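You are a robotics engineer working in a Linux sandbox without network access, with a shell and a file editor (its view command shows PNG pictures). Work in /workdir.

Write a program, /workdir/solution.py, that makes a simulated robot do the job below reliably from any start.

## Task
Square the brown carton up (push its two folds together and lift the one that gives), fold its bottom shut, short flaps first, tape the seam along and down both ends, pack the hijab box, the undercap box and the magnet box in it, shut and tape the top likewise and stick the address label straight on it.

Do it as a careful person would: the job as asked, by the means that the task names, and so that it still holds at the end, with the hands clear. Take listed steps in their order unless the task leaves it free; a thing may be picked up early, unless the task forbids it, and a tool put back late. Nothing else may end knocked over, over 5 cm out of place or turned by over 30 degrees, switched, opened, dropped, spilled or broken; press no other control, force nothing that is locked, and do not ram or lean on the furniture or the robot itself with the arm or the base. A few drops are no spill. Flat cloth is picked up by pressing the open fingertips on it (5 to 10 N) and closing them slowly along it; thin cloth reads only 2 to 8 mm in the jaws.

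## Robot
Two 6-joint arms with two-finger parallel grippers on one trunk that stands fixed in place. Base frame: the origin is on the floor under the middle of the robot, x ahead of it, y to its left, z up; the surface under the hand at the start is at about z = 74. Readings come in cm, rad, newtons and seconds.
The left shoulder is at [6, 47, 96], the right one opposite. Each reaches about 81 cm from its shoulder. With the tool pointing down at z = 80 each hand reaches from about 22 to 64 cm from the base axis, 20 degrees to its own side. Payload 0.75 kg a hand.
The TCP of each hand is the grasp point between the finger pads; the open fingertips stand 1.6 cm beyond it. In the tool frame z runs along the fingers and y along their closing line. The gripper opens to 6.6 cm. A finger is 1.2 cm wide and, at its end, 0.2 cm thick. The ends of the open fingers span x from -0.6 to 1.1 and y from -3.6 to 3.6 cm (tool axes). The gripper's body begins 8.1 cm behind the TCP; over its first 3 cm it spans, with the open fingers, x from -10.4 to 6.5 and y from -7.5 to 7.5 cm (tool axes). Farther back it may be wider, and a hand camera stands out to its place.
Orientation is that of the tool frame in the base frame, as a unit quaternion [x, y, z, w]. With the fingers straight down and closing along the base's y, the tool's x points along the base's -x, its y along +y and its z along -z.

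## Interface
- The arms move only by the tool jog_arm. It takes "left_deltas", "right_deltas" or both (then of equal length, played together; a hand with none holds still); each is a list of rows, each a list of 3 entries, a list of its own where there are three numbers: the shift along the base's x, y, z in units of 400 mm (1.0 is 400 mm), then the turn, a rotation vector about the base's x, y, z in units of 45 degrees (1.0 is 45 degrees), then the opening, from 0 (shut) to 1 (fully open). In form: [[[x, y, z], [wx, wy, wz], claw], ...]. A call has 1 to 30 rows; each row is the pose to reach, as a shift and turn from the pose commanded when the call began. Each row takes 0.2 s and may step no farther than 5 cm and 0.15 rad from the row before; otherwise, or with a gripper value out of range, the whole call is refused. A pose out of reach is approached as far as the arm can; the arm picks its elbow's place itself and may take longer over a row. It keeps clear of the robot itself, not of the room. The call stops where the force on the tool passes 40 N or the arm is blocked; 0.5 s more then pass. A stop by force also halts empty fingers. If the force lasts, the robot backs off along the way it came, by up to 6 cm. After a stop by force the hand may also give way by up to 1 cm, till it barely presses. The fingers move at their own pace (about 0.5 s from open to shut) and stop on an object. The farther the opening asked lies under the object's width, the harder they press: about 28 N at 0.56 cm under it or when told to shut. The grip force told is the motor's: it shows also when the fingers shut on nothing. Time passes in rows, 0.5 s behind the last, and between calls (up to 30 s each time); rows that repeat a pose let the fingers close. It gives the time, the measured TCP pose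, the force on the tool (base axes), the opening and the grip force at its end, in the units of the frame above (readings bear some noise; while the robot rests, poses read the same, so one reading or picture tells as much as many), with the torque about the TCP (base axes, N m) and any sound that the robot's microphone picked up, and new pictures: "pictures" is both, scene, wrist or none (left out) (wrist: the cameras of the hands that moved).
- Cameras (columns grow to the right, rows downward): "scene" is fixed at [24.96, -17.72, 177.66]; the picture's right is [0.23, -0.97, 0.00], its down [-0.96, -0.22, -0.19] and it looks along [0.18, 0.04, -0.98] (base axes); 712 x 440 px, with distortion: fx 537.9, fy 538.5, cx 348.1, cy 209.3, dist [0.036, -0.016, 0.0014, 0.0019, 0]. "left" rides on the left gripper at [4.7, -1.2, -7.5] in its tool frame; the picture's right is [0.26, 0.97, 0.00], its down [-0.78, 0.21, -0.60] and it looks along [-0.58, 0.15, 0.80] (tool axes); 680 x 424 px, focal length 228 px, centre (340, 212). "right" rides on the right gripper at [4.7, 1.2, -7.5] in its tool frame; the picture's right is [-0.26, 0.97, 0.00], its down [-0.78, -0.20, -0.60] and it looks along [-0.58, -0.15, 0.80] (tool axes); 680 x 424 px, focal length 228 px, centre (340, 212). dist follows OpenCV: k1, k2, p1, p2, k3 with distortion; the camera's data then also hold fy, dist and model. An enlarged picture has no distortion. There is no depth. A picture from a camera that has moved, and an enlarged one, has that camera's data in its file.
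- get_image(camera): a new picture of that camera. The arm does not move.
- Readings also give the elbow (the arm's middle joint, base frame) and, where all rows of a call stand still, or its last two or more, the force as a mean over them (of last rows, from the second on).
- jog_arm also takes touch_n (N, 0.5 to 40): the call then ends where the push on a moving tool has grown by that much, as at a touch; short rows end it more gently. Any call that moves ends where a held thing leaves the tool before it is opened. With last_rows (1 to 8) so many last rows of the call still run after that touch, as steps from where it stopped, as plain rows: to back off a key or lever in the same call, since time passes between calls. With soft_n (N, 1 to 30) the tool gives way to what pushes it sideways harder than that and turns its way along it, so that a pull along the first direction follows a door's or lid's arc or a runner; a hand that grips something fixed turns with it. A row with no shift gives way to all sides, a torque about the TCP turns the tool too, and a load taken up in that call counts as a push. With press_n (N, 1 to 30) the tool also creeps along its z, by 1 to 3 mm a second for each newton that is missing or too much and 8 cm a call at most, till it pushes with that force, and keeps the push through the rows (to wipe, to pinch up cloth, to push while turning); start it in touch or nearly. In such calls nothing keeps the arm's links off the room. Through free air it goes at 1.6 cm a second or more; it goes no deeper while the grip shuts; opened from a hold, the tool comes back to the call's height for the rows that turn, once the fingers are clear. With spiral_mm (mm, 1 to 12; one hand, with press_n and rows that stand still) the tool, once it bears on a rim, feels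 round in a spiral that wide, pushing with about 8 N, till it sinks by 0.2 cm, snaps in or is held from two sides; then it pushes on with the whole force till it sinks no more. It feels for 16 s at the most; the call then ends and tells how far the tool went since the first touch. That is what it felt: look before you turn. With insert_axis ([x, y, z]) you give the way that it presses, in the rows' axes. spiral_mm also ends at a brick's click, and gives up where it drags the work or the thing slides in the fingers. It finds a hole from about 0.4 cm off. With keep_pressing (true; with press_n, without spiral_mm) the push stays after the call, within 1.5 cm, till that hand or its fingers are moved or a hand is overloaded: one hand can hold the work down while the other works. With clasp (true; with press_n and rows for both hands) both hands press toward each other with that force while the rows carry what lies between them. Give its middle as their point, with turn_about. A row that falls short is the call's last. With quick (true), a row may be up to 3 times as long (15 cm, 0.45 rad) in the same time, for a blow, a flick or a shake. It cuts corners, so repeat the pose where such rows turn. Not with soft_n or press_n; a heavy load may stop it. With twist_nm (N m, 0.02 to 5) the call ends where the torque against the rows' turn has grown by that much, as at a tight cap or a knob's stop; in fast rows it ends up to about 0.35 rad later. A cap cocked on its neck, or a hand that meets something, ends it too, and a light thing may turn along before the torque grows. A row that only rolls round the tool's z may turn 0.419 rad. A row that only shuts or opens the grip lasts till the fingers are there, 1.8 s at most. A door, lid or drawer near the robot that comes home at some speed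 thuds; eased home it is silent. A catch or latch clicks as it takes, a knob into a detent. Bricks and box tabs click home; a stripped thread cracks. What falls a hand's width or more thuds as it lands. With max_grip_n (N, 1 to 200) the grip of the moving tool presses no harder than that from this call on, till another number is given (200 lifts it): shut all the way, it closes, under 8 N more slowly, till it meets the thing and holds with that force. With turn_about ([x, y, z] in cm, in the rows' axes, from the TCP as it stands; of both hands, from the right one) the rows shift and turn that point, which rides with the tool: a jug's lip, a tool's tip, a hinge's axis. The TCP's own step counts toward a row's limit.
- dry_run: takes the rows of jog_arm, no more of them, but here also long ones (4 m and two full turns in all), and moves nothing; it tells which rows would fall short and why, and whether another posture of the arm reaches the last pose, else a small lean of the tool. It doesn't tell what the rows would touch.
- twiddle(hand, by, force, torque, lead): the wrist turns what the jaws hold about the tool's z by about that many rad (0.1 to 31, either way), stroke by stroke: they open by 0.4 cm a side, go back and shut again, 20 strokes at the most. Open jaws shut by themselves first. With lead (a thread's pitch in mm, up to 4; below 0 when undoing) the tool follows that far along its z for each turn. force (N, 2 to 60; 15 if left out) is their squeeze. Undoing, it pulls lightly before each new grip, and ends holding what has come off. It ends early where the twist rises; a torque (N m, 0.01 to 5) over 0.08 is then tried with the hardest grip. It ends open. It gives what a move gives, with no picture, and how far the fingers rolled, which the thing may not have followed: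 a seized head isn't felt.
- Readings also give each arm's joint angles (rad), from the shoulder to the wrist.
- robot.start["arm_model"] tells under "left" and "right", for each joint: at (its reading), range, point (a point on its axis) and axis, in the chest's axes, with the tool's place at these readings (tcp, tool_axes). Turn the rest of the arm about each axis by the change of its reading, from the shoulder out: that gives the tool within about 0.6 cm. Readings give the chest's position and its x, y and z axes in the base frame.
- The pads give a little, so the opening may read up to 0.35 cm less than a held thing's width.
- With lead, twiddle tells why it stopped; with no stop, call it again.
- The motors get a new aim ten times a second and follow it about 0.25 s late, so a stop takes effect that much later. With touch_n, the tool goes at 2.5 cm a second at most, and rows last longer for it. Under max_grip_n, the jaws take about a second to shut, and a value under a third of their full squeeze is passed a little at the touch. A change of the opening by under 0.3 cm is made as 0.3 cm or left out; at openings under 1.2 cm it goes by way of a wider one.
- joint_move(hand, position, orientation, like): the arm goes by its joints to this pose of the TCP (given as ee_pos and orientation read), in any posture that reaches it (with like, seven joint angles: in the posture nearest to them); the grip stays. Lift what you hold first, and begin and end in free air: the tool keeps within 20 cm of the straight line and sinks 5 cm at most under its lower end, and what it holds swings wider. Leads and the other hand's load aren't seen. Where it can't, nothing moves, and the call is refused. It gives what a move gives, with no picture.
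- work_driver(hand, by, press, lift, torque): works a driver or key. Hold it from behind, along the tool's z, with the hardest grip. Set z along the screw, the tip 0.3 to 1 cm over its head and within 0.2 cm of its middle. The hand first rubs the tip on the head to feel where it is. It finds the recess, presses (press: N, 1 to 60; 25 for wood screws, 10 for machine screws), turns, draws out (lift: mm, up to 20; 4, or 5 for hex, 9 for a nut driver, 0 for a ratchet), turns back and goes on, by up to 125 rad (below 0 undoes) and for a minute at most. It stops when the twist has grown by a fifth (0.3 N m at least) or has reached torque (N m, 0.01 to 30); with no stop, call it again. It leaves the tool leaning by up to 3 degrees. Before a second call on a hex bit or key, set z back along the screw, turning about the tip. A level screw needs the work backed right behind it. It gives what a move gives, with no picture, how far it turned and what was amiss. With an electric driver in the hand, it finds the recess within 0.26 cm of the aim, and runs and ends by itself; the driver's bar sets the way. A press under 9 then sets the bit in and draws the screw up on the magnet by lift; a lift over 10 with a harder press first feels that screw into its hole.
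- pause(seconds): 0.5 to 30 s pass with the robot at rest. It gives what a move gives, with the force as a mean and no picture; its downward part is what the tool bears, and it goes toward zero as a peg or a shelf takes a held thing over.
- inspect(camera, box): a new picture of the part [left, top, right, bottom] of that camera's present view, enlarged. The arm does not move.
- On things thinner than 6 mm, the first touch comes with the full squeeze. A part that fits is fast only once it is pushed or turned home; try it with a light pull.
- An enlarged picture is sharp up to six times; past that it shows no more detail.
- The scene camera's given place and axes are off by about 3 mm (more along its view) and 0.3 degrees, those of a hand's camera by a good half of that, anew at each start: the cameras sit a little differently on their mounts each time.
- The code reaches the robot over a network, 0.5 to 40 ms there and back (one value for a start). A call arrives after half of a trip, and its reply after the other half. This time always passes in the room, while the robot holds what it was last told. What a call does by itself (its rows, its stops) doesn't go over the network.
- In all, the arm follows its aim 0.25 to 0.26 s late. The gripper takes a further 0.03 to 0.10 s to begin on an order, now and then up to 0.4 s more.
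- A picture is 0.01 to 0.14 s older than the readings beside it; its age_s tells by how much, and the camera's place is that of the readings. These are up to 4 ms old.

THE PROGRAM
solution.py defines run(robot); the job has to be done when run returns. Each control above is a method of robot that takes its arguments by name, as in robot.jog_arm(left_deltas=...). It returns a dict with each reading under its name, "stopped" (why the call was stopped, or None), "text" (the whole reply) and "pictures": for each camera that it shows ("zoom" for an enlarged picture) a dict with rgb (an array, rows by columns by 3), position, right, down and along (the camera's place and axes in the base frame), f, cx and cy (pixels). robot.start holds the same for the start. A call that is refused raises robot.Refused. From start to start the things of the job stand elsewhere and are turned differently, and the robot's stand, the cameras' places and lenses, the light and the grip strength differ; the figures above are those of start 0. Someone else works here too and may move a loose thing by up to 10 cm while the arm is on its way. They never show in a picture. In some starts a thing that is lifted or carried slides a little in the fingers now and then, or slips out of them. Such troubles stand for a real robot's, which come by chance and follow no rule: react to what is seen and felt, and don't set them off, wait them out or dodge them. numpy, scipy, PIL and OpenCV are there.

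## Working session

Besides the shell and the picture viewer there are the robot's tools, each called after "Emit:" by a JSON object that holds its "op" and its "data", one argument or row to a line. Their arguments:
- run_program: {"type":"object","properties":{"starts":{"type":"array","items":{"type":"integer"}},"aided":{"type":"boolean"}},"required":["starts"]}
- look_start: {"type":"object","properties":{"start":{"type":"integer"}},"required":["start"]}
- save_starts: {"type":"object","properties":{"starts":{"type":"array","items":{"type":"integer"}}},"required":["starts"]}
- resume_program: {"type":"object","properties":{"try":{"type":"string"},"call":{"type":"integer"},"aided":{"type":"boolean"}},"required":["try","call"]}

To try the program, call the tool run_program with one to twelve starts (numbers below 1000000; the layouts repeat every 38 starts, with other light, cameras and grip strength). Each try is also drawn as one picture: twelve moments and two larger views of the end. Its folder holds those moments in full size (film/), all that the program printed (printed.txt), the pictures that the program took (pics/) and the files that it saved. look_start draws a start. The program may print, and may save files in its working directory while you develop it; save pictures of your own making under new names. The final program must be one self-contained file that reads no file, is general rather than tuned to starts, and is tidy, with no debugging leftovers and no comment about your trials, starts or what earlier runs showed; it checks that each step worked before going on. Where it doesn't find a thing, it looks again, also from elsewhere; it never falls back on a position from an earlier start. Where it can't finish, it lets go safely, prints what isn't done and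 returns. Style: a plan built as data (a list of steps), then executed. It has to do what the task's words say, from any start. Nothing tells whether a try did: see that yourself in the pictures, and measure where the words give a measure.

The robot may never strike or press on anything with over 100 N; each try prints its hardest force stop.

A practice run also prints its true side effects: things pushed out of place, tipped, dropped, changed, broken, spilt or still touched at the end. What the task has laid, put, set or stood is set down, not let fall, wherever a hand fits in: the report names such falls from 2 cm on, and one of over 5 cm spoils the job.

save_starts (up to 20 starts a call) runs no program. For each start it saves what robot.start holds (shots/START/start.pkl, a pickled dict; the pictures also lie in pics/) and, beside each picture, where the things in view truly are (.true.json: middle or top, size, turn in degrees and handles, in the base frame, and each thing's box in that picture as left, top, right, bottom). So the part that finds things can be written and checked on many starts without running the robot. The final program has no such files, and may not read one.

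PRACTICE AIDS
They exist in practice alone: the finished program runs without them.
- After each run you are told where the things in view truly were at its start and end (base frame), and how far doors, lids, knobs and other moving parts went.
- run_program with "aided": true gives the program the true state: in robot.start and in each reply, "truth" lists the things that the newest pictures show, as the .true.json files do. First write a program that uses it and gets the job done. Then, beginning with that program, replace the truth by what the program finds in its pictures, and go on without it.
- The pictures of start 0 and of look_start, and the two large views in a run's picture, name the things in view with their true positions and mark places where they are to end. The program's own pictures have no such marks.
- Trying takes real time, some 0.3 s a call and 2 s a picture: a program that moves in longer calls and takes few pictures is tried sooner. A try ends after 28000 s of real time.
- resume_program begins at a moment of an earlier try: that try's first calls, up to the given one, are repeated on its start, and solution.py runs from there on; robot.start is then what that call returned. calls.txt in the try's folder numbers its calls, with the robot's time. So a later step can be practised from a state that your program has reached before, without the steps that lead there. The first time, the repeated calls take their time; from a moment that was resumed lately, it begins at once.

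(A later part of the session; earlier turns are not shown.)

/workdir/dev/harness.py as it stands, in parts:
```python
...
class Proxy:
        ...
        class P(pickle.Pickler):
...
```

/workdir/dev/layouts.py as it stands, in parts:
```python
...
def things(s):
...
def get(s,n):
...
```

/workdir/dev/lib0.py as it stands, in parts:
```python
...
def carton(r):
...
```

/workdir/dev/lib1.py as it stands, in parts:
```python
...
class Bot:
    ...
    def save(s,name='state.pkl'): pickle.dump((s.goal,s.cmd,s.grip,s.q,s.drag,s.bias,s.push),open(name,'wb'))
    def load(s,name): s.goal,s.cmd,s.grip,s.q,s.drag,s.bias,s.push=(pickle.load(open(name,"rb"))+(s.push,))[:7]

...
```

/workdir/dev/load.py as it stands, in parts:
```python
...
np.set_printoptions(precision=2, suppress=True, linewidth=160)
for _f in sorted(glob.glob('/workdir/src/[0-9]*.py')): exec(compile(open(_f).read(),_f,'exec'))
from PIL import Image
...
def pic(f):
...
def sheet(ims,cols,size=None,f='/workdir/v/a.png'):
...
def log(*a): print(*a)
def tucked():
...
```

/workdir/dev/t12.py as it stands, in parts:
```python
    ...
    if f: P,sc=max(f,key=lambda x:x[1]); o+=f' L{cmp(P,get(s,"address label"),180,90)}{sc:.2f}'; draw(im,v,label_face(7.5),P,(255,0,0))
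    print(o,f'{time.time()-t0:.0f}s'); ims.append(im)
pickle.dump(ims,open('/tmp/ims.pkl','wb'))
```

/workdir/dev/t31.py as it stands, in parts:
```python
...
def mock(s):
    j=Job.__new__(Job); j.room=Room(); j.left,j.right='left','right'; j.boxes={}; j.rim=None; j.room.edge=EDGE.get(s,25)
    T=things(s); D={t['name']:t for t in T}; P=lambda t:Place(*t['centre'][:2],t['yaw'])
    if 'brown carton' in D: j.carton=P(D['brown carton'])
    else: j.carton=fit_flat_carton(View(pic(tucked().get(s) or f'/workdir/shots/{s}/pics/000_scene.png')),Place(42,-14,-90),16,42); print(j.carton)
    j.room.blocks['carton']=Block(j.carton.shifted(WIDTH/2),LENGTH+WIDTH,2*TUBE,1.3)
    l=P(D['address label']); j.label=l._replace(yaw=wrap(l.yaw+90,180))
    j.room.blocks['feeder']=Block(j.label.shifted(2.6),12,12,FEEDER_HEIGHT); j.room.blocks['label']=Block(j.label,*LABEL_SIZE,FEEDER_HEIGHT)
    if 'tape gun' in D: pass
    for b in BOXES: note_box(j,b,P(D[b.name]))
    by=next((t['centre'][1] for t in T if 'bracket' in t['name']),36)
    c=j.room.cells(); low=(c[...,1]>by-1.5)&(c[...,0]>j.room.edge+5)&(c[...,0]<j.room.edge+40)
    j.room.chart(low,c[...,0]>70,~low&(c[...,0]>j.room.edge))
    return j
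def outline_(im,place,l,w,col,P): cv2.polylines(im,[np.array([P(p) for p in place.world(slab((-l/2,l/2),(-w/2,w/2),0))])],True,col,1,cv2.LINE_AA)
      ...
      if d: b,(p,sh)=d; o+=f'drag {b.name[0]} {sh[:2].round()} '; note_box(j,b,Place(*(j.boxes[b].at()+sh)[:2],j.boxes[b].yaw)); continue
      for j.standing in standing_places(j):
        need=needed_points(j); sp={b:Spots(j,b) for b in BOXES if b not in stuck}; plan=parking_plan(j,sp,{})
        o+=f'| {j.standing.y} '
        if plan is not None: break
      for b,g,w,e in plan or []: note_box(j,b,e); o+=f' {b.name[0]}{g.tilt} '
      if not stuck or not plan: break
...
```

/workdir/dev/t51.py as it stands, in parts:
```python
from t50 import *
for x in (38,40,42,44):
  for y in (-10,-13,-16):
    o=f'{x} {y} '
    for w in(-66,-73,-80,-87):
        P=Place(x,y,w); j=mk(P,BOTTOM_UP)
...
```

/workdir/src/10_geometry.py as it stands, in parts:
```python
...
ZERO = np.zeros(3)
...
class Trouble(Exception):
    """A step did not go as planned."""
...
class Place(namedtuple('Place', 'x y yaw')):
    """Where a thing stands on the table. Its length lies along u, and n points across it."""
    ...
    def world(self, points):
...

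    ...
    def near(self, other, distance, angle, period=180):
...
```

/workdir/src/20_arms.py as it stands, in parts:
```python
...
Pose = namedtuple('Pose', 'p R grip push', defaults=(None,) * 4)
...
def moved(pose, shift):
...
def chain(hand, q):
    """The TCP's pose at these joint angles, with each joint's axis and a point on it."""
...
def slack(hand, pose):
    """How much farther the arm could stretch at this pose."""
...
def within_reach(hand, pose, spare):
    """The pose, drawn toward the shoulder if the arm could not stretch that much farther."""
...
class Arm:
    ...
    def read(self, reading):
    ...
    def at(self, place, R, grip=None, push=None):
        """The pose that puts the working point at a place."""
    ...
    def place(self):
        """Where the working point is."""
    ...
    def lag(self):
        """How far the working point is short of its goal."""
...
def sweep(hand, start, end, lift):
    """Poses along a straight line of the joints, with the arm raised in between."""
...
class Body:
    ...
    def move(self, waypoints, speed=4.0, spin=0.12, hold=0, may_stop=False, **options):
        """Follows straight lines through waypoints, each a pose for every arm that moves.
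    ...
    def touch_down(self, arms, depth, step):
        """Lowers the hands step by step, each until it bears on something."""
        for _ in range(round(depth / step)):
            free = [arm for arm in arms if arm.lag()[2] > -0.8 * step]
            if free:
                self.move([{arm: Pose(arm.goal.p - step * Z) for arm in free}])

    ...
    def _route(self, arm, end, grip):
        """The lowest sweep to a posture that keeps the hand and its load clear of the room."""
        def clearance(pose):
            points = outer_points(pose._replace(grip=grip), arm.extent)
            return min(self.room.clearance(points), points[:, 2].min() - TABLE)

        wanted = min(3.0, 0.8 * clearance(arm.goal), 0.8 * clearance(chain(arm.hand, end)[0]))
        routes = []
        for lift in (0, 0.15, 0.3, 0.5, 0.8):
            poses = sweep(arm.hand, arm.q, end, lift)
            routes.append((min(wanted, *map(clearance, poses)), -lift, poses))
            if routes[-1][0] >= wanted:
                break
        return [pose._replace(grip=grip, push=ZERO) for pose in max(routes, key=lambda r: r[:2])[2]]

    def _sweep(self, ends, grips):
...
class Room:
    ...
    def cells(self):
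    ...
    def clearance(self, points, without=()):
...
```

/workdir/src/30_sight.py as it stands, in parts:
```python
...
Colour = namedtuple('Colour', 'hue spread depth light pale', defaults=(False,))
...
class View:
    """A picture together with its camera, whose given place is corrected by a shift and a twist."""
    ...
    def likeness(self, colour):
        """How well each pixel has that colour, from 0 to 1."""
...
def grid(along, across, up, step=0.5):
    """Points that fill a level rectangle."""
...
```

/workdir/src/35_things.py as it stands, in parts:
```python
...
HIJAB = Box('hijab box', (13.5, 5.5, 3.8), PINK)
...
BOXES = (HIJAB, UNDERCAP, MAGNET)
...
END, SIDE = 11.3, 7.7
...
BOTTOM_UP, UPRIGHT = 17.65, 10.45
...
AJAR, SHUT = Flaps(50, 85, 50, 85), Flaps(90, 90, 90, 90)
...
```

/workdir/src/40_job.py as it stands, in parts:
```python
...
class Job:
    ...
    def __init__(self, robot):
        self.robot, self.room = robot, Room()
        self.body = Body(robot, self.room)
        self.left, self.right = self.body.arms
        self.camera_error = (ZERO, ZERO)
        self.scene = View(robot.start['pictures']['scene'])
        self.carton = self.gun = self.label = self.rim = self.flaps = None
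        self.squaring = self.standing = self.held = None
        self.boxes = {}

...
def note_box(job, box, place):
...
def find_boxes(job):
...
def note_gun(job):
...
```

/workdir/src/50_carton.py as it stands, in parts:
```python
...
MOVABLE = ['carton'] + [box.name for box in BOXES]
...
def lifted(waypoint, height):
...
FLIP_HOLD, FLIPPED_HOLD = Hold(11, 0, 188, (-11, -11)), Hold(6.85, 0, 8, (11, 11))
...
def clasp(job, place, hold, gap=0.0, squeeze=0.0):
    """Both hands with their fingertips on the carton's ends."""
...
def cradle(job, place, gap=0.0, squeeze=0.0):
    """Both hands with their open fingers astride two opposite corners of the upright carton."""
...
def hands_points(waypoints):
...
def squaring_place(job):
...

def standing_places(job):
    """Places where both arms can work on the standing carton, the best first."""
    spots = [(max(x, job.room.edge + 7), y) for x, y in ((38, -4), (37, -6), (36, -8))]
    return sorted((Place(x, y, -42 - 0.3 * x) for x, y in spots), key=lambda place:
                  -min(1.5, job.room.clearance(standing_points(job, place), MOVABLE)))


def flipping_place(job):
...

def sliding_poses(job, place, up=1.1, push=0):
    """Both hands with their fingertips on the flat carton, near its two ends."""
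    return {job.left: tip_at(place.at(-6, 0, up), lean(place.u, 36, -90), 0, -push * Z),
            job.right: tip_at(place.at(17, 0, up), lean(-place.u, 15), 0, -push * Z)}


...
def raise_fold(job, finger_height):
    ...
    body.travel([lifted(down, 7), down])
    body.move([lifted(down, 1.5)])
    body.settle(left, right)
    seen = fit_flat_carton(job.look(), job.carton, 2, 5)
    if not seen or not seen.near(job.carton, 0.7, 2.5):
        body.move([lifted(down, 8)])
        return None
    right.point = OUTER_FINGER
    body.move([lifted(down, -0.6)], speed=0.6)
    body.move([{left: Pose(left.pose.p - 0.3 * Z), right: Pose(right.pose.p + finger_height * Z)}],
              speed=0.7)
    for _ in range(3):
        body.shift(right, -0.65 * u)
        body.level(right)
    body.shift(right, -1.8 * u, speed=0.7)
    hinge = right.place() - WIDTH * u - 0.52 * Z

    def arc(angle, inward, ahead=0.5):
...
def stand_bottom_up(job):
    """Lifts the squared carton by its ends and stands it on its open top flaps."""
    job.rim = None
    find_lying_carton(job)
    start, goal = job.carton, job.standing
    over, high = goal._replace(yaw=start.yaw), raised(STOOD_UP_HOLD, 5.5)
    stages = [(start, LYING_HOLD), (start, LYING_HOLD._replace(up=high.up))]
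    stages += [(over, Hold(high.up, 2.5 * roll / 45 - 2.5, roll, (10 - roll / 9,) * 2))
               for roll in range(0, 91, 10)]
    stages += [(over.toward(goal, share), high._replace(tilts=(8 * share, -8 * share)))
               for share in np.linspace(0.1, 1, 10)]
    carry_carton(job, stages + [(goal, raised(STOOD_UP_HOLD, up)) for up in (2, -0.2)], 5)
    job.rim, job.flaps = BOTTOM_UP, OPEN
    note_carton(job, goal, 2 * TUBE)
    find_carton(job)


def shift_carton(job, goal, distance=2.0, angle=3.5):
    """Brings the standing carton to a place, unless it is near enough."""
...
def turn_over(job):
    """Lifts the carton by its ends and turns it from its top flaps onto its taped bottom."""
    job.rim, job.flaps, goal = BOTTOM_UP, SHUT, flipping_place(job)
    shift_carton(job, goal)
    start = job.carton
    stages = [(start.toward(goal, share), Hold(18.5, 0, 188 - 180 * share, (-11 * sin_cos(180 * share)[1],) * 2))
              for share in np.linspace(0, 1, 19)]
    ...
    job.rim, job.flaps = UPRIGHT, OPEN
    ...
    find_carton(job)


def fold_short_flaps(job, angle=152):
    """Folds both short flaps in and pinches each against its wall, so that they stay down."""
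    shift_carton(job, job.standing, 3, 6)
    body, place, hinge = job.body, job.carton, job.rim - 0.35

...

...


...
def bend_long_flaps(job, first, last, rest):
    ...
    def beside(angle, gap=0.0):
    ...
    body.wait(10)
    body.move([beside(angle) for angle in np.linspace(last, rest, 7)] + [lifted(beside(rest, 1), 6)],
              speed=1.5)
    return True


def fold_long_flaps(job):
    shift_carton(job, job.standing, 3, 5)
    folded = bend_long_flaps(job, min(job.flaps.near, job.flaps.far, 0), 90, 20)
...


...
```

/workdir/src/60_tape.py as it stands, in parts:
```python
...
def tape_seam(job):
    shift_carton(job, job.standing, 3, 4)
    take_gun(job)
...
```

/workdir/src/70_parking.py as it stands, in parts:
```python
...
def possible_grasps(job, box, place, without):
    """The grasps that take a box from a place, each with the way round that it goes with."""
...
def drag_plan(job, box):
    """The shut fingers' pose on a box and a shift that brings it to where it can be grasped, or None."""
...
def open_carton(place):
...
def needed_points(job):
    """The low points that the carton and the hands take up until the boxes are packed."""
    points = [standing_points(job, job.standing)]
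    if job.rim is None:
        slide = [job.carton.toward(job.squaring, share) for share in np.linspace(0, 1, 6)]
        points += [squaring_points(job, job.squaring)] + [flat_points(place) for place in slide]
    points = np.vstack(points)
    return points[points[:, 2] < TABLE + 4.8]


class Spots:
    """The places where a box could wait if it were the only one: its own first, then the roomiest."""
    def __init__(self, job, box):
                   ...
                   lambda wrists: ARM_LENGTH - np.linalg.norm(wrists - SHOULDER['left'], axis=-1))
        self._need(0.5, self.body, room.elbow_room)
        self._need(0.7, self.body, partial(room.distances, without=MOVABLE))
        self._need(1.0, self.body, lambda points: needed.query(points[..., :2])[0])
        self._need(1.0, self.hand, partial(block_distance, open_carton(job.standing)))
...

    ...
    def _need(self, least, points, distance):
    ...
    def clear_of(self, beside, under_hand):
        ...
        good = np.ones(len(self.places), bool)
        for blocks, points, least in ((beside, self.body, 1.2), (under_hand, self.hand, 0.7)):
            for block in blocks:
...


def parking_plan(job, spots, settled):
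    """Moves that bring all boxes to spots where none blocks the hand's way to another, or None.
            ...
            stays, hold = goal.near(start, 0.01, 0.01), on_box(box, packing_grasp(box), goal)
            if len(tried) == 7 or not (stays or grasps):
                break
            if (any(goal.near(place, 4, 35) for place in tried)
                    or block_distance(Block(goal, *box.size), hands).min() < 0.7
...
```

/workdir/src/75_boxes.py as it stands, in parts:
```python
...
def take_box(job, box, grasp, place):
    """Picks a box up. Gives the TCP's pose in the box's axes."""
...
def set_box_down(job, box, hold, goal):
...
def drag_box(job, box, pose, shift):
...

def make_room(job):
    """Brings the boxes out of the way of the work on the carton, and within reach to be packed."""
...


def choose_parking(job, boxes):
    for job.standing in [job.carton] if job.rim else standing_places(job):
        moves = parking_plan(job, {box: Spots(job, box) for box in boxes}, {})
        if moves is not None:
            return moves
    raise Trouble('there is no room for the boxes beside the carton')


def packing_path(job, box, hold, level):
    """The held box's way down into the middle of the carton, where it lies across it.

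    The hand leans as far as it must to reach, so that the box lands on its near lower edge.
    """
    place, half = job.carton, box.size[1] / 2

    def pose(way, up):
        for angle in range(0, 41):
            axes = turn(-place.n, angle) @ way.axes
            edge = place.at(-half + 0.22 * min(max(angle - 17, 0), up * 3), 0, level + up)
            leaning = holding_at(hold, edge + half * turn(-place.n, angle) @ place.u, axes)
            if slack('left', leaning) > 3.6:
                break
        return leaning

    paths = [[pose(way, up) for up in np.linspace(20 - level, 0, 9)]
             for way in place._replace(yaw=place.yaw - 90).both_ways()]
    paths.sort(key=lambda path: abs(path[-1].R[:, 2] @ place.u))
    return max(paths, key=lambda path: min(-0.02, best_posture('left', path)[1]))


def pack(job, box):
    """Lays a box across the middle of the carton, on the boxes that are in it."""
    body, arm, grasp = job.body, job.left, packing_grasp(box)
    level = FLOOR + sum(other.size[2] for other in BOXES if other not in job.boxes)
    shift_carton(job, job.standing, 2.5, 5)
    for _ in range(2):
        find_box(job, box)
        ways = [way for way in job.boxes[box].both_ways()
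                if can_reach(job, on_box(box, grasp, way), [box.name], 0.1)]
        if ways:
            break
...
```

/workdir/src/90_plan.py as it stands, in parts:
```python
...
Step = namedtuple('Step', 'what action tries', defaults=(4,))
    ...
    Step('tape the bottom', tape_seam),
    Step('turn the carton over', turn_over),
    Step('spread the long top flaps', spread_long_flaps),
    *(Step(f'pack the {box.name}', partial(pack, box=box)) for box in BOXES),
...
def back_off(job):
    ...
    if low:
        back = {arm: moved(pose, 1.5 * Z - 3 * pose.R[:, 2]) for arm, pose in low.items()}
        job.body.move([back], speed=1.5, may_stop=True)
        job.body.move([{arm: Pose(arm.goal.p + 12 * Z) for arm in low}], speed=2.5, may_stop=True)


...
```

```bash
cd /workdir/dev && cat t50.py | head -30; sed -i 's/for x in (38,40,42,44):/for x in (36,38,40,42):/; s/for y in (-10,-13,-16):/for y in (-10,-13,-16,-18):/; s/for w in(-66,-73,-80,-87):/for w in(-66,-73,-80):/' t51.py; python t51.py 2>&1 | tail -18
```

```text
from load import *
class A:
    def __init__(s,h): s.hand=h
def mk(place,rim):
    j=Job.__new__(Job); j.left,j.right=A('left'),A('right'); j.carton=place; j.rim=rim; return j
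def gunpath(place,rim):
    out=END+ROLLER_RADIUS; top=rim+.2; pt=in_hand(GUN_ROLLER)
    def pose(t,a,u): R=gun_upright(place,t); return Pose(place.world(vec(a,0,u+top))-R@pt,R,0)
    return [pose(*k) for k in((-25,out+3,1),(-25,out,-5),(-25,out,2.4),(5,END-1.5,2.4),(8,3,1.2),(36,-3,1.2),(52,-10,1.2),(52,-out-.8,1.6),(56,-out-.6,-2),(39,-out,-4.8),(28,-out,-6))]
def ev(hand,path):
    q,e=best_posture(hand,path); s=min(slack(hand,p) for p in path)
    Q=np.array(list(itertools.accumulate(path,lambda q,p:posture_near(hand,p,q),initial=q))); m=min((Q-JOINT_LOW).min(),(JOINT_HIGH-Q).min(),(Q[:,4]*np.sign(q[4])).min()-.1)
    return f'{s:4.1f}/{m:5.2f}'
def both(ws,j): return ' '.join(ev(a.hand,[w[a] for w in ws]) for a in(j.left,j.right))
def short(j,inward,up):
    def pose(side):
        way=side*j.carton.u; return tip_at(j.carton.at(0,3,j.rim-.35+up)+(inward-END+.2)*way,lean(j.carton.n,20),1)
    return each_side(j,pose)
if __name__=='__main__':
  for rim in(BOTTOM_UP,UPRIGHT):
    print('rim',rim,' tape | hold | short L R | long L R | shift L R')
    for P in [Place(x,y,w) for x,y in((36,-4),(36,-7),(38,-4),(38,-7),(40,-7),(42,-7),(42,-10)) for w in(-46,-52,-58,-64)]:
        j=mk(P,rim)
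        print(tuple(P),ev('right',gunpath(P,rim)),'|',ev('left',holding_paths(P,rim+.2)),'|',both([short(j,-7,10),short(j,1.4,-2.8)],j),'|',both([on_long_flaps(j,a,1,g) for a,g in((0 if rim>12 else -43,3.5),(45,0),(90,0))],j),'|',both([clasp(j,P,SHIFTING_HOLD,g) if rim>12 else cradle(j,P,g) for g in(0,4)],j))
36 -10 | -66 26.7/-0.10 14.1/ 0.31 y17 -38 sh 19.1 cr 12.5| -73 25.6/ 0.17 18.3/ 0.37 y18 -38 sh 23.4 cr  9.2| -80 23.7/ 0.27 22.2/ 0.43 y18 -39 sh 27.8 cr  5.8
36 -13 | -66 24.2/-0.15 14.1/ 0.32 y14 -41 sh 19.2 cr 10.6| -73 23.3/ 0.14 18.4/ 0.38 y15 -41 sh 23.4 cr  7.4| -80 21.6/ 0.30 22.5/ 0.42 y15 -42 sh 27.7 cr  4.0
36 -16 | -66 21.7/-0.20 14.0/ 0.30 y11 -44 sh 19.0 cr  8.6| -73 21.0/ 0.10 18.1/ 0.38 y12 -44 sh 23.1 cr  5.4| -80 19.4/ 0.33 22.3/ 0.41 y12 -45 sh 27.3 cr  2.1
36 -18 | -66 20.0/-0.23 13.7/ 0.26 y9 -46 sh 18.7 cr  7.2| -73 19.4/ 0.07 17.8/ 0.36 y10 -46 sh 22.8 cr  4.0| -80 17.9/ 0.34 22.0/ 0.41 y10 -47 sh 26.9 cr  0.7
38 -10 | -66 25.6/-0.03 12.1/ 0.27 y17 -38 sh 17.2 cr 10.9| -73 24.4/ 0.21 16.3/ 0.34 y18 -38 sh 21.5 cr  7.6| -80 22.3/ 0.31 20.2/ 0.40 y18 -39 sh 25.9 cr  4.1
38 -13 | -66 23.2/-0.09 12.1/ 0.28 y14 -41 sh 17.2 cr  9.0| -73 22.2/ 0.21 16.4/ 0.35 y15 -41 sh 21.4 cr  5.8| -80 20.3/ 0.34 20.5/ 0.41 y15 -42 sh 25.8 cr  2.4
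38 -16 | -66 20.8/-0.14 12.0/ 0.28 y11 -44 sh 17.0 cr  7.1| -73 19.9/ 0.16 16.1/ 0.35 y12 -44 sh 21.2 cr  3.9| -80 18.2/ 0.37 20.3/ 0.41 y12 -45 sh 25.4 cr  0.6
38 -18 | -66 19.1/-0.17 11.8/ 0.25 y9 -46 sh 16.8 cr  5.7| -73 18.3/ 0.13 15.8/ 0.34 y10 -46 sh 20.8 cr  2.6| -80 16.7/ 0.34 20.0/ 0.41 y10 -47 sh 25.0 cr -0.7
40 -10 | -66 24.5/ 0.03 10.1/ 0.23 y17 -38 sh 15.2 cr  9.3| -73 23.0/ 0.24 14.3/ 0.31 y18 -38 sh 19.5 cr  6.0| -80 20.9/ 0.36 18.3/ 0.37 y18 -39 sh 23.9 cr  2.4
40 -13 | -66 22.2/-0.02 10.1/ 0.24 y14 -41 sh 15.2 cr  7.5| -73 20.9/ 0.26 14.4/ 0.31 y15 -41 sh 19.5 cr  4.2| -80 19.0/ 0.38 18.5/ 0.38 y15 -42 sh 23.8 cr  0.8
40 -16 | -66 19.8/-0.08 10.0/ 0.24 y11 -44 sh 15.0 cr  5.6| -73 18.7/ 0.22 14.2/ 0.31 y12 -44 sh 19.2 cr  2.4| -80 16.9/ 0.35 18.4/ 0.38 y12 -45 sh 23.5 cr -1.0
40 -18 | -66 18.1/-0.11  9.8/ 0.23 y9 -46 sh 14.8 cr  4.3| -73 17.2/ 0.20 13.9/ 0.31 y10 -46 sh 18.9 cr  1.1| -80 15.5/ 0.32 18.1/ 0.38 y10 -47 sh 23.1 cr -2.3
42 -10 | -66 23.2/ 0.09  8.1/ 0.18 y17 -38 sh 13.2 cr  7.7| -73 21.7/ 0.28 12.3/ 0.27 y18 -38 sh 17.6 cr  4.3| -80 19.4/ 0.39 16.3/ 0.34 y18 -39 sh 21.9 cr  0.6
42 -13 | -66 21.0/ 0.04  8.1/ 0.19 y14 -41 sh 13.2 cr  5.9| -73 19.6/ 0.30 12.4/ 0.27 y15 -41 sh 17.5 cr  2.6| -80 17.5/ 0.36 16.5/ 0.35 y15 -42 sh 21.9 cr -0.9
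42 -16 | -66 18.7/-0.02  8.0/ 0.19 y11 -44 sh 13.1 cr  4.1| -73 17.5/ 0.28 12.2/ 0.28 y12 -44 sh 17.3 cr  0.8| -80 15.5/ 0.32 16.5/ 0.35 y12 -45 sh 21.5 cr -2.6
42 -18 | -66 17.1/-0.05  7.8/ 0.19 y9 -46 sh 12.9 cr  2.8| -73 16.0/ 0.26 11.9/ 0.28 y10 -46 sh 17.0 cr -0.4| -80 14.2/ 0.30 16.2/ 0.35 y10 -47 sh 21.2 cr -3.8
```

```bash
cd /workdir && python - <<'E'
def sub(f,a,b):
    f='/workdir/src/'+f; s=open(f).read(); assert s.count(a)==1,(f,a,s.count(a)); open(f,'w').write(s.replace(a,b))
# D
sub('50_carton.py',"""    body.move([lifted(down, -0.6)], speed=0.6)
""","""    body.move([lifted(down, 0.9)], speed=0.6)
    body.touch_down(body.arms, 1.75, 0.25)
""")
sub('20_arms.py',"if arm.lag()[2] > -0.8 * step]","if arm.lag()[2] > -0.38]")
# E
sub('50_carton.py',"""    body.move([beside(angle) for angle in np.linspace(last, rest, 7)] + [lifted(beside(rest, 1), 6)],
              speed=1.5)
""","""    leaving = [beside(angle) for angle in np.linspace(last, rest, 7)] + [lifted(beside(rest, 1), 6)]
    for arms in ([job.left], [job.right]) if sense > 0 else [body.arms]:
        body.move([{arm: waypoint[arm] for arm in arms} for waypoint in leaving], speed=1.5)
""")
sub('20_arms.py',"""        wanted = min(3.0, 0.8 * clearance(arm.goal), 0.8 * clearance(chain(arm.hand, end)[0]))
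        routes = []
        for lift in (0, 0.15, 0.3, 0.5, 0.8):
            poses = sweep(arm.hand, arm.q, end, lift)
            routes.append((min(wanted, *map(clearance, poses)), -lift, poses))
            if routes[-1][0] >= wanted:
                break
        return [pose._replace(grip=grip, push=ZERO) for pose in max(routes, key=lambda r: r[:2])[2]]
""","""        wanted = np.clip(0.8 * min(clearance(arm.goal), clearance(chain(arm.hand, end)[0])), 1, 3)
        routes = []
        for lift in (0, 0.15, 0.3, 0.5, 0.8):
            poses = sweep(arm.hand, arm.q, end, lift)
            lacking = sum(max(0.0, wanted - clearance(pose)) for pose in poses)
            routes.append((lacking + lift, poses))
            if not lacking:
                break
        return [pose._replace(grip=grip, push=ZERO) for pose in min(routes, key=lambda r: r[0])[1]]
""")
# F, A
s=open('/workdir/src/50_carton.py').read()
a=s.index('def standing_places(job)'); b=s.index('def sliding_poses')
s=s[:a]+'''def floor_points(place):
    return place.world(grid((-END - 1.5, END + 1.5), (-SIDE - 1.5, SIDE + 1.5), 1, 1.5).reshape(-1, 3))


def bottom_up_place(upright):
    """The place for work on the bottom that goes with a place for work on the upright carton."""
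    return Place(upright.x, min(upright.y, -6), -52)


def working_place(job):
    return job.standing if job.rim == UPRIGHT else bottom_up_place(job.standing)


def standing_points(job, place):
    """The low points that the standing carton takes up, and the hands that shift it."""
    return np.vstack([floor_points(place), floor_points(bottom_up_place(place)),
                      hands_points([cradle(job, place, 2)])])


def flipping_points(job, place):
    """The low points that the carton and the hands take up while it is turned over."""
    hands = [clasp(job, place, hold, gap) for hold in (FLIP_HOLD, FLIPPED_HOLD) for gap in (0, 2)]
    return np.vstack([floor_points(place), hands_points(hands)])


def roomiest(job, places, points):
    """Those of the places whose points keep clear of the fixed things, or come nearest to that."""
    room = [min(1.5, job.room.clearance(points(job, place), MOVABLE)) for place in places]
    return [place for place, clearance in zip(places, room) if clearance > max(room) - 0.3]


def standing_places(job):
    """Places where both arms can work on the upright carton, the best first."""
    return roomiest(job, [Place(max(x, job.room.edge + 7), y, yaw)
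                          for x, y, yaw in ((37, -4, -49), (37, -6, -50), (36, -8, -51))], standing_points)


def flipping_places(job):
    """Places where both arms can turn the carton over and then shift it, the best first."""
    places = [Place(max(x, job.room.edge + 8), y, -73)
              for x, y in ((41, -10), (39, -13), (37, -16), (42, -7), (42, -4))]
    return roomiest(job, [place for place in places if slack('left', cradle(job, place)[job.left]) > 4],
                    flipping_points)


'''+s[b:]
open('/workdir/src/50_carton.py','w').write(s)
sub('50_carton.py',"start, goal = job.carton, job.standing\n","start, goal = job.carton, working_place(job)\n")
sub('50_carton.py',"""    job.rim, job.flaps, goal = BOTTOM_UP, SHUT, flipping_place(job)
""","""    job.rim, job.flaps, goal = BOTTOM_UP, SHUT, job.flipping
""")
sub('50_carton.py',"shift_carton(job, job.standing, 3, 6)","shift_carton(job, working_place(job), 3, 6)")
sub('50_carton.py',"shift_carton(job, job.standing, 3, 5)","shift_carton(job, working_place(job), 3, 5)")
sub('60_tape.py',"shift_carton(job, job.standing, 3, 4)","shift_carton(job, working_place(job), 2, 3)")
sub('40_job.py',"self.squaring = self.standing = self.held = None","self.squaring = self.standing = self.flipping = self.held = None")
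sub('70_parking.py',"""    points = [standing_points(job, job.standing)]
    if job.rim is None:
""","""    points = [standing_points(job, job.standing)]
    if job.rim != UPRIGHT:
        points.append(flipping_points(job, job.flipping))
    if job.rim is None:
""")
s=open('/workdir/src/75_boxes.py').read()
a=s.index('def make_room(job)'); b=s.index('def packing_path')
s=s[:a]+'''def choose_parking(job, boxes):
    """Chooses the places for the work on the carton. Gives the moves of boxes that they call for."""
    standing = [job.standing] if job.rim else standing_places(job)
    flipping = [job.flipping] if job.rim == UPRIGHT else flipping_places(job)
    for job.flipping, job.standing in itertools.product(flipping, standing):
        moves = parking_plan(job, {box: Spots(job, box) for box in boxes}, {})
        if moves is not None:
            return moves
    raise Trouble('there is no room for the boxes beside the carton')


def boxes_stayed(job):
    """Looks for the boxes, and tells whether they are where they were left."""
    noted = dict(job.boxes)
    find_boxes(job)
    return all(job.boxes[box].near(place, 2, 20) for box, place in noted.items())


def make_room(job):
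    """Brings the boxes out of the way of the work on the carton, and within reach to be packed."""
    find_boxes(job)
    for _ in range(7):
        stuck = [box for box, place in job.boxes.items()
                 if not any(possible_grasps(job, box, place, MOVABLE[1:]))]
        drags = [(box, *drag) for box in stuck for drag in [drag_plan(job, box)] if drag]
        moves = [] if drags else choose_parking(job, [box for box in job.boxes if box not in stuck])
        if drags:
            drag_box(job, *drags[0])
        for box, grasp, start, goal in moves:
            set_box_down(job, box, take_box(job, box, grasp, start), goal)
        if (not (moves or drags) or boxes_stayed(job)) and not stuck:
            return
    raise Trouble('a box is out of reach')


def keep_room(job):
    if not boxes_stayed(job):
        make_room(job)


'''+s[b:]
open('/workdir/src/75_boxes.py','w').write(s)
sub('90_plan.py',"""    Step('turn the carton over', turn_over),
""","""    Step('see that the boxes are out of the way', keep_room),
    Step('turn the carton over', turn_over),
""")
sub('90_plan.py',"""        back = {arm: moved(pose, 1.5 * Z - 3 * pose.R[:, 2]) for arm, pose in low.items()}
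        job.body.move([back], speed=1.5, may_stop=True)
        job.body.move([{arm: Pose(arm.goal.p + 12 * Z) for arm in low}], speed=2.5, may_stop=True)
""","""        for up, speed in ((1.5, 1.5), (13.5, 2.5)):
            job.body.move([{arm: within_reach(arm.hand, moved(pose, up * Z - 3 * pose.R[:, 2]), 6)
                            for arm, pose in low.items()}], speed=speed, may_stop=True)
""")
s=open('/workdir/dev/t31.py').read()
s=s.replace("""      for j.standing in standing_places(j):
        need=needed_points(j); sp={b:Spots(j,b) for b in BOXES if b not in stuck}; plan=parking_plan(j,sp,{})
        o+=f'| {j.standing.y} '
        if plan is not None: break
""","""      try: plan=choose_parking(j,[b for b in BOXES if b not in stuck])
      except Trouble: plan=None
      need=needed_points(j); o+=f'| {j.standing.y} {j.flipping.y} of {[p.y for p in flipping_places(j)]}'
""").replace("    if 'tape gun' in D: pass\n","""    g=json.load(open('/workdir/dev/guns.json'))[str(s)]
    if g: j.gun=Place(*g); note_gun(j)
""")
open('/workdir/dev/t31.py','w').write(s)
E
cd dev; (python t31.py $(seq 0 18) > /tmp/a.txt 2>&1 &) ; python t31.py $(seq 19 37) > /tmp/b.txt 2>&1; sleep 20; cat /tmp/a.txt /tmp/b.txt | sed 's/of \[-10, -13, -16, -7, -4\]//'; cat t54.py
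```

```text
 0 sq -17 drag h [-3.  3.] | -6 -7 of [-10, -13, -16, -7] STUCK [8, 48, 29] 19.4s
 1 sq -6 | -4 -4 of [-4] h0  u15  m0  7.9s
 2 sq -14 | -4 -10  u0  h15  m0  3.9s
 3 sq -16 | -4 -10  h0  m0  u28  2.9s
 4 sq -13 | -4 -10  h0  5.8s
Place(x=np.float64(54.27054545454545), y=np.float64(-13.307636363636364), yaw=np.float64(-134.97834278916847))
 5 sq -13 | -4 -10  h0  9.7s
 6 sq -17 | -4 -10  m0  h-28  u0  4.7s
 7 sq -13 | -4 -10  h0  u0  m0  4.0s
 8 sq -8 | -4 -7 of [-7, -4] h0  m0  4.1s
 9 sq -13 drag m [-3.  3.] | -4 -10  u0  m0  3.8s
10 sq -12 | -4 -4 of [-4] h0  u15  m0  4.8s
11 sq -13 | -4 -10  u0  9.2s
12 sq -8 drag m [-7. -2.] | -4 -7 of [-7, -4] u0  m28  h0  3.8s
13 sq -13 | -4 -10  h0  u15  m0  3.6s
14 sq -17 | -4 -10 of [-10, -13, -16, -7] h0  m0  u0  2.2s
Place(x=np.float64(48.95854545454546), y=np.float64(-9.904), yaw=np.float64(-89.83782136118268))
15 sq -13 | -4 -10 of [-10, -7, -4] h15 drag u [-7.  1.] | -4 -10 of [-10, -7, -4] u15  m0  13.6s
16 sq -17 drag h [-2.  3.] | -4 -13 of [-10, -13, -16, -7] u0  m0  h28  5.8s
17 sq -16 | -4 -10 of [-10, -13, -16, -7] h0  u0  4.6s
18 sq -13 | -4 -10  h0  u0  8.5s
19 sq -13 | -4 -10  h0  u0  4.7s
20 sq -13 | -4 -10  h0  u28  4.7s
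21 sq -13 | -4 -10  u0  m28  h0  4.7s
22 sq -13 | -4 -10  h0  u0  7.0s
23 sq -17 | -4 -10  h0  u0  m0  3.6s
24 sq -17 | -6 -7 of [-10, -13, -16, -7] STUCK [14, 27, 62] 14.7s
25 sq -17 | -4 -16 of [-10, -13, -16, -7] h40  m40  u0  16.4s
26 sq -6 | -4 -4 of [-4] h28  u0  4.5s
Place(x=np.float64(47.49818181818182), y=np.float64(-12.545454545454545), yaw=np.float64(-102.93430009445348))
27 sq -13 | -4 -10  h0  9.7s
28 sq -13 | -4 -10  u0  m0  h0  7.5s
Place(x=np.float64(45.275636363636366), y=np.float64(-8.664727272727273), yaw=np.float64(-99.85500878616908))
29 sq -11 | -4 -4 of [-4] h0  u28  12.0s
30 sq -13 | -4 -10  h0  5.5s
Place(x=np.float64(54.31709090909091), y=np.float64(-16.356363636363632), yaw=np.float64(-95.34348376399237))
31 sq -16 | -4 -10 of [-10, -13, -7, -4] u0  m0 drag h [-3.  3.] | -4 -13 of [-10, -13, -7, -4] u0  m0  h28  28.5s
32 sq -17 | -4 -10  h0  m40  u0  5.1s
33 sq -13 | -4 -10  h0  u0  m15  3.8s
34 sq -13 | -4 -10  u0  m0  h0  4.4s
35 sq -17 | -4 -10 of [-10, -13, -16] h0  u0  m0  1.7s
Place(x=np.float64(47.77163636363637), y=np.float64(-18.11927272727273), yaw=np.float64(-93.4457796813771))
36 sq -17 | -4 -10 of [-10, -13, -7, -4] h0  u0  8.5s
37 sq -17 drag m [-3. -2.] | -4 -13 of [-10, -13, -16] u15  m0  h0  11.5s
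from load import *
class A: pass
def test(f,faces=lying_gun(),col=RED):
    p=pic(f); v=View(p)
    r,al=unit((-0.26,0.97,0)),unit((-0.58,-0.15,0.8)); C=np.array([r,np.cross(al,r),al]); R=v.axes.T@C; R=matrix(rotvec(R))
    arm=A(); arm.pose=Pose(v.eye-R@vec(4.7,1.2,-7.5),R)
    j=Job.__new__(Job); j.wrist_view=lambda a:v
    hold=moved(GUN_HOLD,GUN_MIDDLE*Z)
    import time; t0=time.time()
    h=j.seen_hold(arm,hold,faces,col,4.5,45)
    if h is None: print(f[-30:],None); return v.rgb
    c=(GUN_MIDDLE*Z-h.p)@h.R; d=h.R[0]
    print(f[-30:],'origin in tool',c.round(1),'droop',round(math.degrees(math.atan2(d[2],d[0]))),f'{time.time()-t0:.1f}s')
    im=v.rgb.copy(); ax=R@h.R.T
    for face in faces:
        q=v.project(arm.pose.p+(face-h.p)@ax.T); cv2.polylines(im,[q.astype(np.int32)],True,(0,255,255),1)
    return im
fs=[f for r,lo in(('104',205),('105',214),('106',205)) for f in sorted(glob.glob(f'/workdir/runs/{r}*/pics/*right.png')) if int(f.split('/')[-1][:3])>lo]
fs=fs[:2]+fs[6:]
sheet([test(f) for f in fs],3,(453,283))
```

```bash
cd /workdir/dev; python t31.py 0 24 25 >/dev/null; python - <<'E'
from load import *
a=np.array(Image.open('/workdir/v/a.png'))[:, :720]
ims=[np.array(Image.open(tucked().get(s) or f'/workdir/shots/{s}/pics/000_scene.png').convert('RGB')) for s in (0,24)]
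top=np.hstack([cv2.resize(i,(540,334)) for i in ims]); Image.fromarray(np.vstack([top,cv2.resize(a,(1080,270))])).save('/workdir/v/a.png')
for s in (0,24): print([(t['name'],t['centre'],t.get('size')) for t in things(s) if 'carton' not in t['name']])
E
```

```text
[('hijab box', [48.5, -4.2, 75.9], [13.5, 5.5, 3.8]), ('undercap box', [34.2, 6.2, 75.7], [10.0, 5.0, 3.4]), ('magnet box', [33.9, 18.7, 75.3], [6.5, 4.5, 2.6]), ('address label', [56.4, 12.7, 81.5], [7.6, 11.4, 0.0]), ('rung bracket', [32.5, 25.5, 76.1], [1.6, 2.6, 4.2]), ('rung bracket', [38.3, 25.5, 76.1], [1.6, 2.6, 4.2])]
[('hijab box', [47.0, -1.5, 75.9], [13.5, 5.5, 3.8]), ('undercap box', [32.8, -1.4, 75.7], [10.0, 5.0, 3.4]), ('magnet box', [33.7, 8.2, 75.3], [6.5, 4.5, 2.6]), ('address label', [53.6, 11.0, 81.5], [7.6, 11.4, 0.0]), ('rung bracket', [32.5, 25.5, 76.1], [1.6, 2.6, 4.2]), ('rung bracket', [38.3, 25.5, 76.1], [1.6, 2.6, 4.2]), ('rung bracket', [44.1, 25.5, 76.1], [1.6, 2.6, 4.2])]
```

View /workdir/v/a.png

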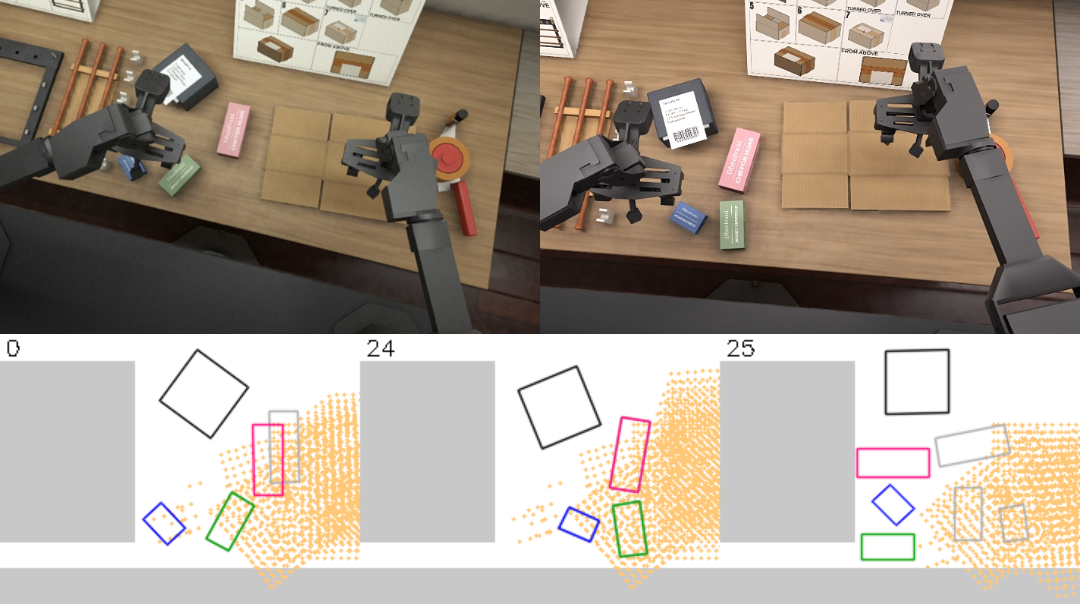

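```bash
cd /workdir/dev; cat > t55.py <<'E'
from t31 import *
import load
src=open('/workdir/src/70_parking.py').read()
def variant(name,*subs):
    s=src
    for a,b in subs: assert a in s,a; s=s.replace(a,b)
    exec(s,load.__dict__)
    for lay in (0,24):
        j=mock(lay); j.squaring=squaring_place(j)
        if lay==0: b=HIJAB; note_box(j,b,Place(j.boxes[b].x-3,j.boxes[b].y+3,j.boxes[b].yaw))
        t0=time.time(); o=[]
        for j.flipping in flipping_places(j)[:3]:
          for j.standing in standing_places(j):
            sp={b:load.Spots(j,b) for b in BOXES}; p=load.parking_plan(j,sp,{})
            o.append(f"{j.flipping.y}/{j.standing.y} {[len(s.places) for s in sp.values()]} {'OK' if p is not None else '-'}")
        print(name,lay,' | '.join(o),f'{time.time()-t0:.0f}s',flush=True)
k=sys.argv[1]
if k=='a':
    variant('base')
    variant('more',('len(tried) == 7','len(tried) == 25'),('goal.near(place, 4, 35)','goal.near(place, 2.5, 25)'))
else:
    variant('margins',('self._need(1.0, self.body, lambda','self._need(0.6, self.body, lambda'),('self.body, 1.2)','self.body, 0.8)'),('self._need(0.5, self.body, room.elbow_room)','self._need(0.1, self.body, room.elbow_room)'))
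E
(python t55.py a > /tmp/a.txt 2>&1 &); python t55.py b; sleep 45; cat /tmp/a.txt
```

```text
margins 0 -10/-4 [1, 15, 122] - | -10/-6 [23, 100, 266] - | -13/-4 [1, 35, 208] - | -13/-6 [60, 195, 473] - | -16/-4 [3, 70, 263] - | -16/-6 [89, 347, 624] - 18s
margins 24 -10/-4 [0, 6, 99] - | -10/-6 [6, 40, 196] - | -13/-4 [0, 26, 185] - | -13/-6 [41, 135, 402] - | -16/-4 [2, 61, 240] - | -16/-6 [70, 287, 553] - 18s
base 0 -10/-4 [1, 14, 90] - | -10/-6 [15, 88, 203] - | -13/-4 [1, 22, 155] - | -13/-6 [41, 141, 380] - | -16/-4 [1, 49, 250] - | -16/-6 [68, 284, 588] - 15s
base 24 -10/-4 [0, 5, 67] - | -10/-6 [2, 30, 134] - | -13/-4 [0, 13, 132] - | -13/-6 [22, 81, 309] - | -16/-4 [0, 40, 227] - | -16/-6 [49, 224, 517] - 15s
more 0 -10/-4 [1, 14, 90] - | -10/-6 [15, 88, 203] - | -13/-4 [1, 22, 155] - | -13/-6 [41, 141, 380] - | -16/-4 [1, 49, 250] - | -16/-6 [68, 284, 588] - 28s
```

```bash
cd /workdir && cat > dev/ed.py <<'E'
def sub(f,a,b):
    f='/workdir/src/'+f; s=open(f).read(); assert s.count(a)==1,(f,a,s.count(a)); open(f,'w').write(s.replace(a,b))
def cut(f,a,b,new):
    f='/workdir/src/'+f; s=open(f).read(); i=s.index(a); j=s.index(b,i) if b else len(s); open(f,'w').write(s[:i]+new+s[j:])
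E
cd dev; python - <<'E'
from ed import *
cut('50_carton.py','def roomiest(','def flipping_places','''def roomiest(job, places, points, enough):
    """Those of the places whose points keep that clear of the fixed things, or come nearest to it."""
    room = [min(enough, job.room.clearance(points(job, place), MOVABLE)) for place in places]
    return [place for place, clearance in zip(places, room) if clearance > max(room) - 0.3]


def standing_places(job):
    """Places where both arms can work on the upright carton, the best first."""
    return roomiest(job, [Place(max(x, job.room.edge + 7), y, yaw)
                          for x, y, yaw in ((37, -4, -49), (37, -6, -50), (36, -8, -51))], standing_points, 0)


''')
sub('50_carton.py',"                    flipping_points)","                    flipping_points, 1.5)")
E
python t31.py 0 > /tmp/a.txt & python t31.py 24 25; wait; cat /tmp/a.txt
```

```text
24 sq -17 | -8 -7 of [-10, -13, -16, -7] STUCK [14, 27, 62] 29.3s
25 sq -17 | -4 -16 of [-10, -13, -16, -7] h40  m40  u0  28.2s
 0 sq -17 drag h [-3.  3.] | -8 -16 of [-10, -13, -16, -7] m0  h15  u0  28.7s
```

```bash
cd /workdir/dev; cat > t56.py <<'E'
from t31 import *
ims=[]
for lay in (24,0):
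  for rim,fl,st in ((None,2,1),(None,2,2),(UPRIGHT,2,1),(UPRIGHT,2,2)):
    j=mock(lay); j.squaring=squaring_place(j); j.flipping=flipping_places(j)[fl]; j.standing=standing_places(j)[st]; j.rim=rim
    K=6; im=np.full((270,270,3),255,np.uint8); P=lambda p:(int((35-p[1])*K),int((65-p[0])*K))
    c=j.room.cells()
    for p in c[j.room.free==0][::3]: cv2.circle(im,P(p),1,(200,200,200),-1)
    for p in needed_points(j): cv2.circle(im,P(p),1,(255,200,120),-1)
    n=[]
    for b,col in reversed(list(zip(BOXES,((255,0,120),(0,160,0),(0,0,255))))):
        sp=Spots(j,b).places; n.append(len(sp))
        for p in sp: p=Place(*p); cv2.line(im,P(p.at()),P(p.at(1.2)),col,1)
    f=j.room.blocks['feeder']; outline_(im,f.place,12,12,(0,0,0),P); o=open_carton(j.standing); outline_(im,o.place,o.length,o.width,(0,0,0),P)
    cv2.putText(im,f'{lay} {rim} {j.standing.y} {n}',(3,14),0,.45,(0,0,0),1); ims.append(im)
sheet(ims,4)
E
python t56.py
```

```text
(no output)
```

View /workdir/v/a.png

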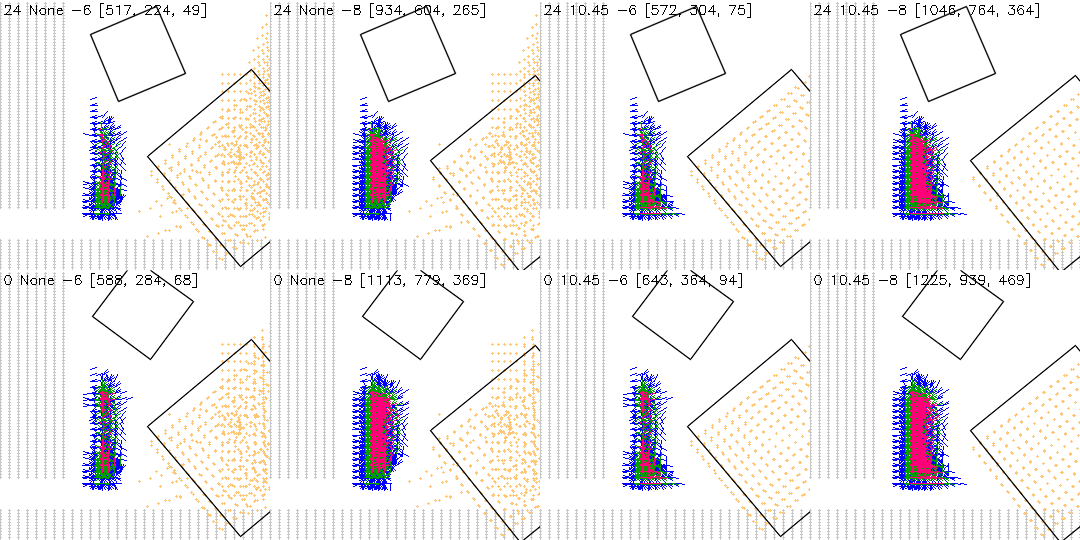

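```bash
cd /workdir/dev; sed -i 's/for j.flipping in flipping_places(j)\[:3\]:/for j.flipping in flipping_places(j)[1:3]:/; s/for j.standing in standing_places(j):/for j.standing in standing_places(j)[2:]:/' t55.py
(python t55.py a > /tmp/a.txt 2>&1; python t55.py b >> /tmp/a.txt 2>&1) &
cat > t57.py <<'E'
from load import *
fs=[f for r,lo in(('104',205),('105',214),('106',205)) for f in sorted(glob.glob(f'/workdir/runs/{r}*/pics/*right.png')) if int(f.split('/')[-1][:3])>lo]
fs=fs[:2]+fs[6:]
ims=[]
for f in fs:
    v=View(pic(f)); red=(v.log[...,0]-v.log[...,1]>0.55)&(v.log[...,0]-v.log[...,2]<1.5)&(abs(v.log[...,1]-v.log[...,2])<0.3)
    print(f[-22:],'bal',np.round(v.balance[0],2),round(v.balance[1],2),'red px',red.sum(),'hue',np.percentile(v.hue[red],[10,90]).round(),'depth',np.percentile(v.depth[red],[10,90]).round(2),'light',np.percentile(v.light[red],[5,50,95]).round(2))
    ims+= [v.rgb,(255*v.likeness(Colour(-3,22,(0.33,2.5),(-2.2,0.8)))).astype(np.uint8)]
sheet(ims,4,(272,170))
E
python t57.py; wait; cat /tmp/a.txt
```

```text
rt4/pics/209_right.png bal [ 0.18 -0.28] 5.19 red px 22876 hue [-11.  -7.] depth [0.61 1.09] light [-1.17 -0.22 -0.05]
rt4/pics/212_right.png bal [ 0.2  -0.31] 5.03 red px 27057 hue [-7. -4.] depth [0.65 1.01] light [-0.9  -0.17 -0.11]
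rt4/pics/228_right.png bal [ 0.2  -0.31] 5.07 red px 27028 hue [-7. -4.] depth [0.64 1.02] light [-0.89 -0.18 -0.11]
rt4/pics/231_right.png bal [ 0.2  -0.29] 4.9 red px 9093 hue [-12.  -5.] depth [0.73 1.2 ] light [-1.88 -1.42 -0.78]
rt4/pics/235_right.png bal [ 0.2  -0.29] 4.9 red px 9269 hue [-14.  -4.] depth [0.76 1.12] light [-1.64 -1.09 -0.61]
rt4/pics/238_right.png bal [ 0.19 -0.31] 4.98 red px 8708 hue [-10.  -3.] depth [0.77 1.12] light [-1.75 -1.21 -0.74]
rt4/pics/216_right.png bal [ 0.17 -0.26] 5.12 red px 38423 hue [-11.  -8.] depth [0.64 1.14] light [-1.38 -0.18 -0.03]
rt4/pics/219_right.png bal [ 0.17 -0.26] 5.16 red px 40985 hue [-10.  -8.] depth [0.65 1.13] light [-1.31 -0.2  -0.03]
rt4/pics/222_right.png bal [ 0.16 -0.24] 5.18 red px 34213 hue [-12.  -8.] depth [0.64 1.14] light [-1.27 -0.26 -0.04]
rt4/pics/211_right.png bal [ 0.16 -0.24] 5.11 red px 37167 hue [-11.  -8.] depth [0.65 1.15] light [-1.35 -0.22 -0.03]
base 0 -13/-8 [223, 497, 766] - | -16/-8 [369, 779, 1113] OK 10s
base 24 -13/-8 [119, 322, 587] - | -16/-8 [265, 604, 934] - 6s
more 0 -13/-8 [223, 497, 766] - | -16/-8 [369, 779, 1113] OK 18s
more 24 -13/-8 [119, 322, 587] - | -16/-8 [265, 604, 934] OK 15s
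margins 0 -13/-8 [279, 584, 903] - | -16/-8 [417, 868, 1169] OK 10s
margins 24 -13/-8 [175, 409, 724] OK | -16/-8 [313, 693, 990] - 7s
```

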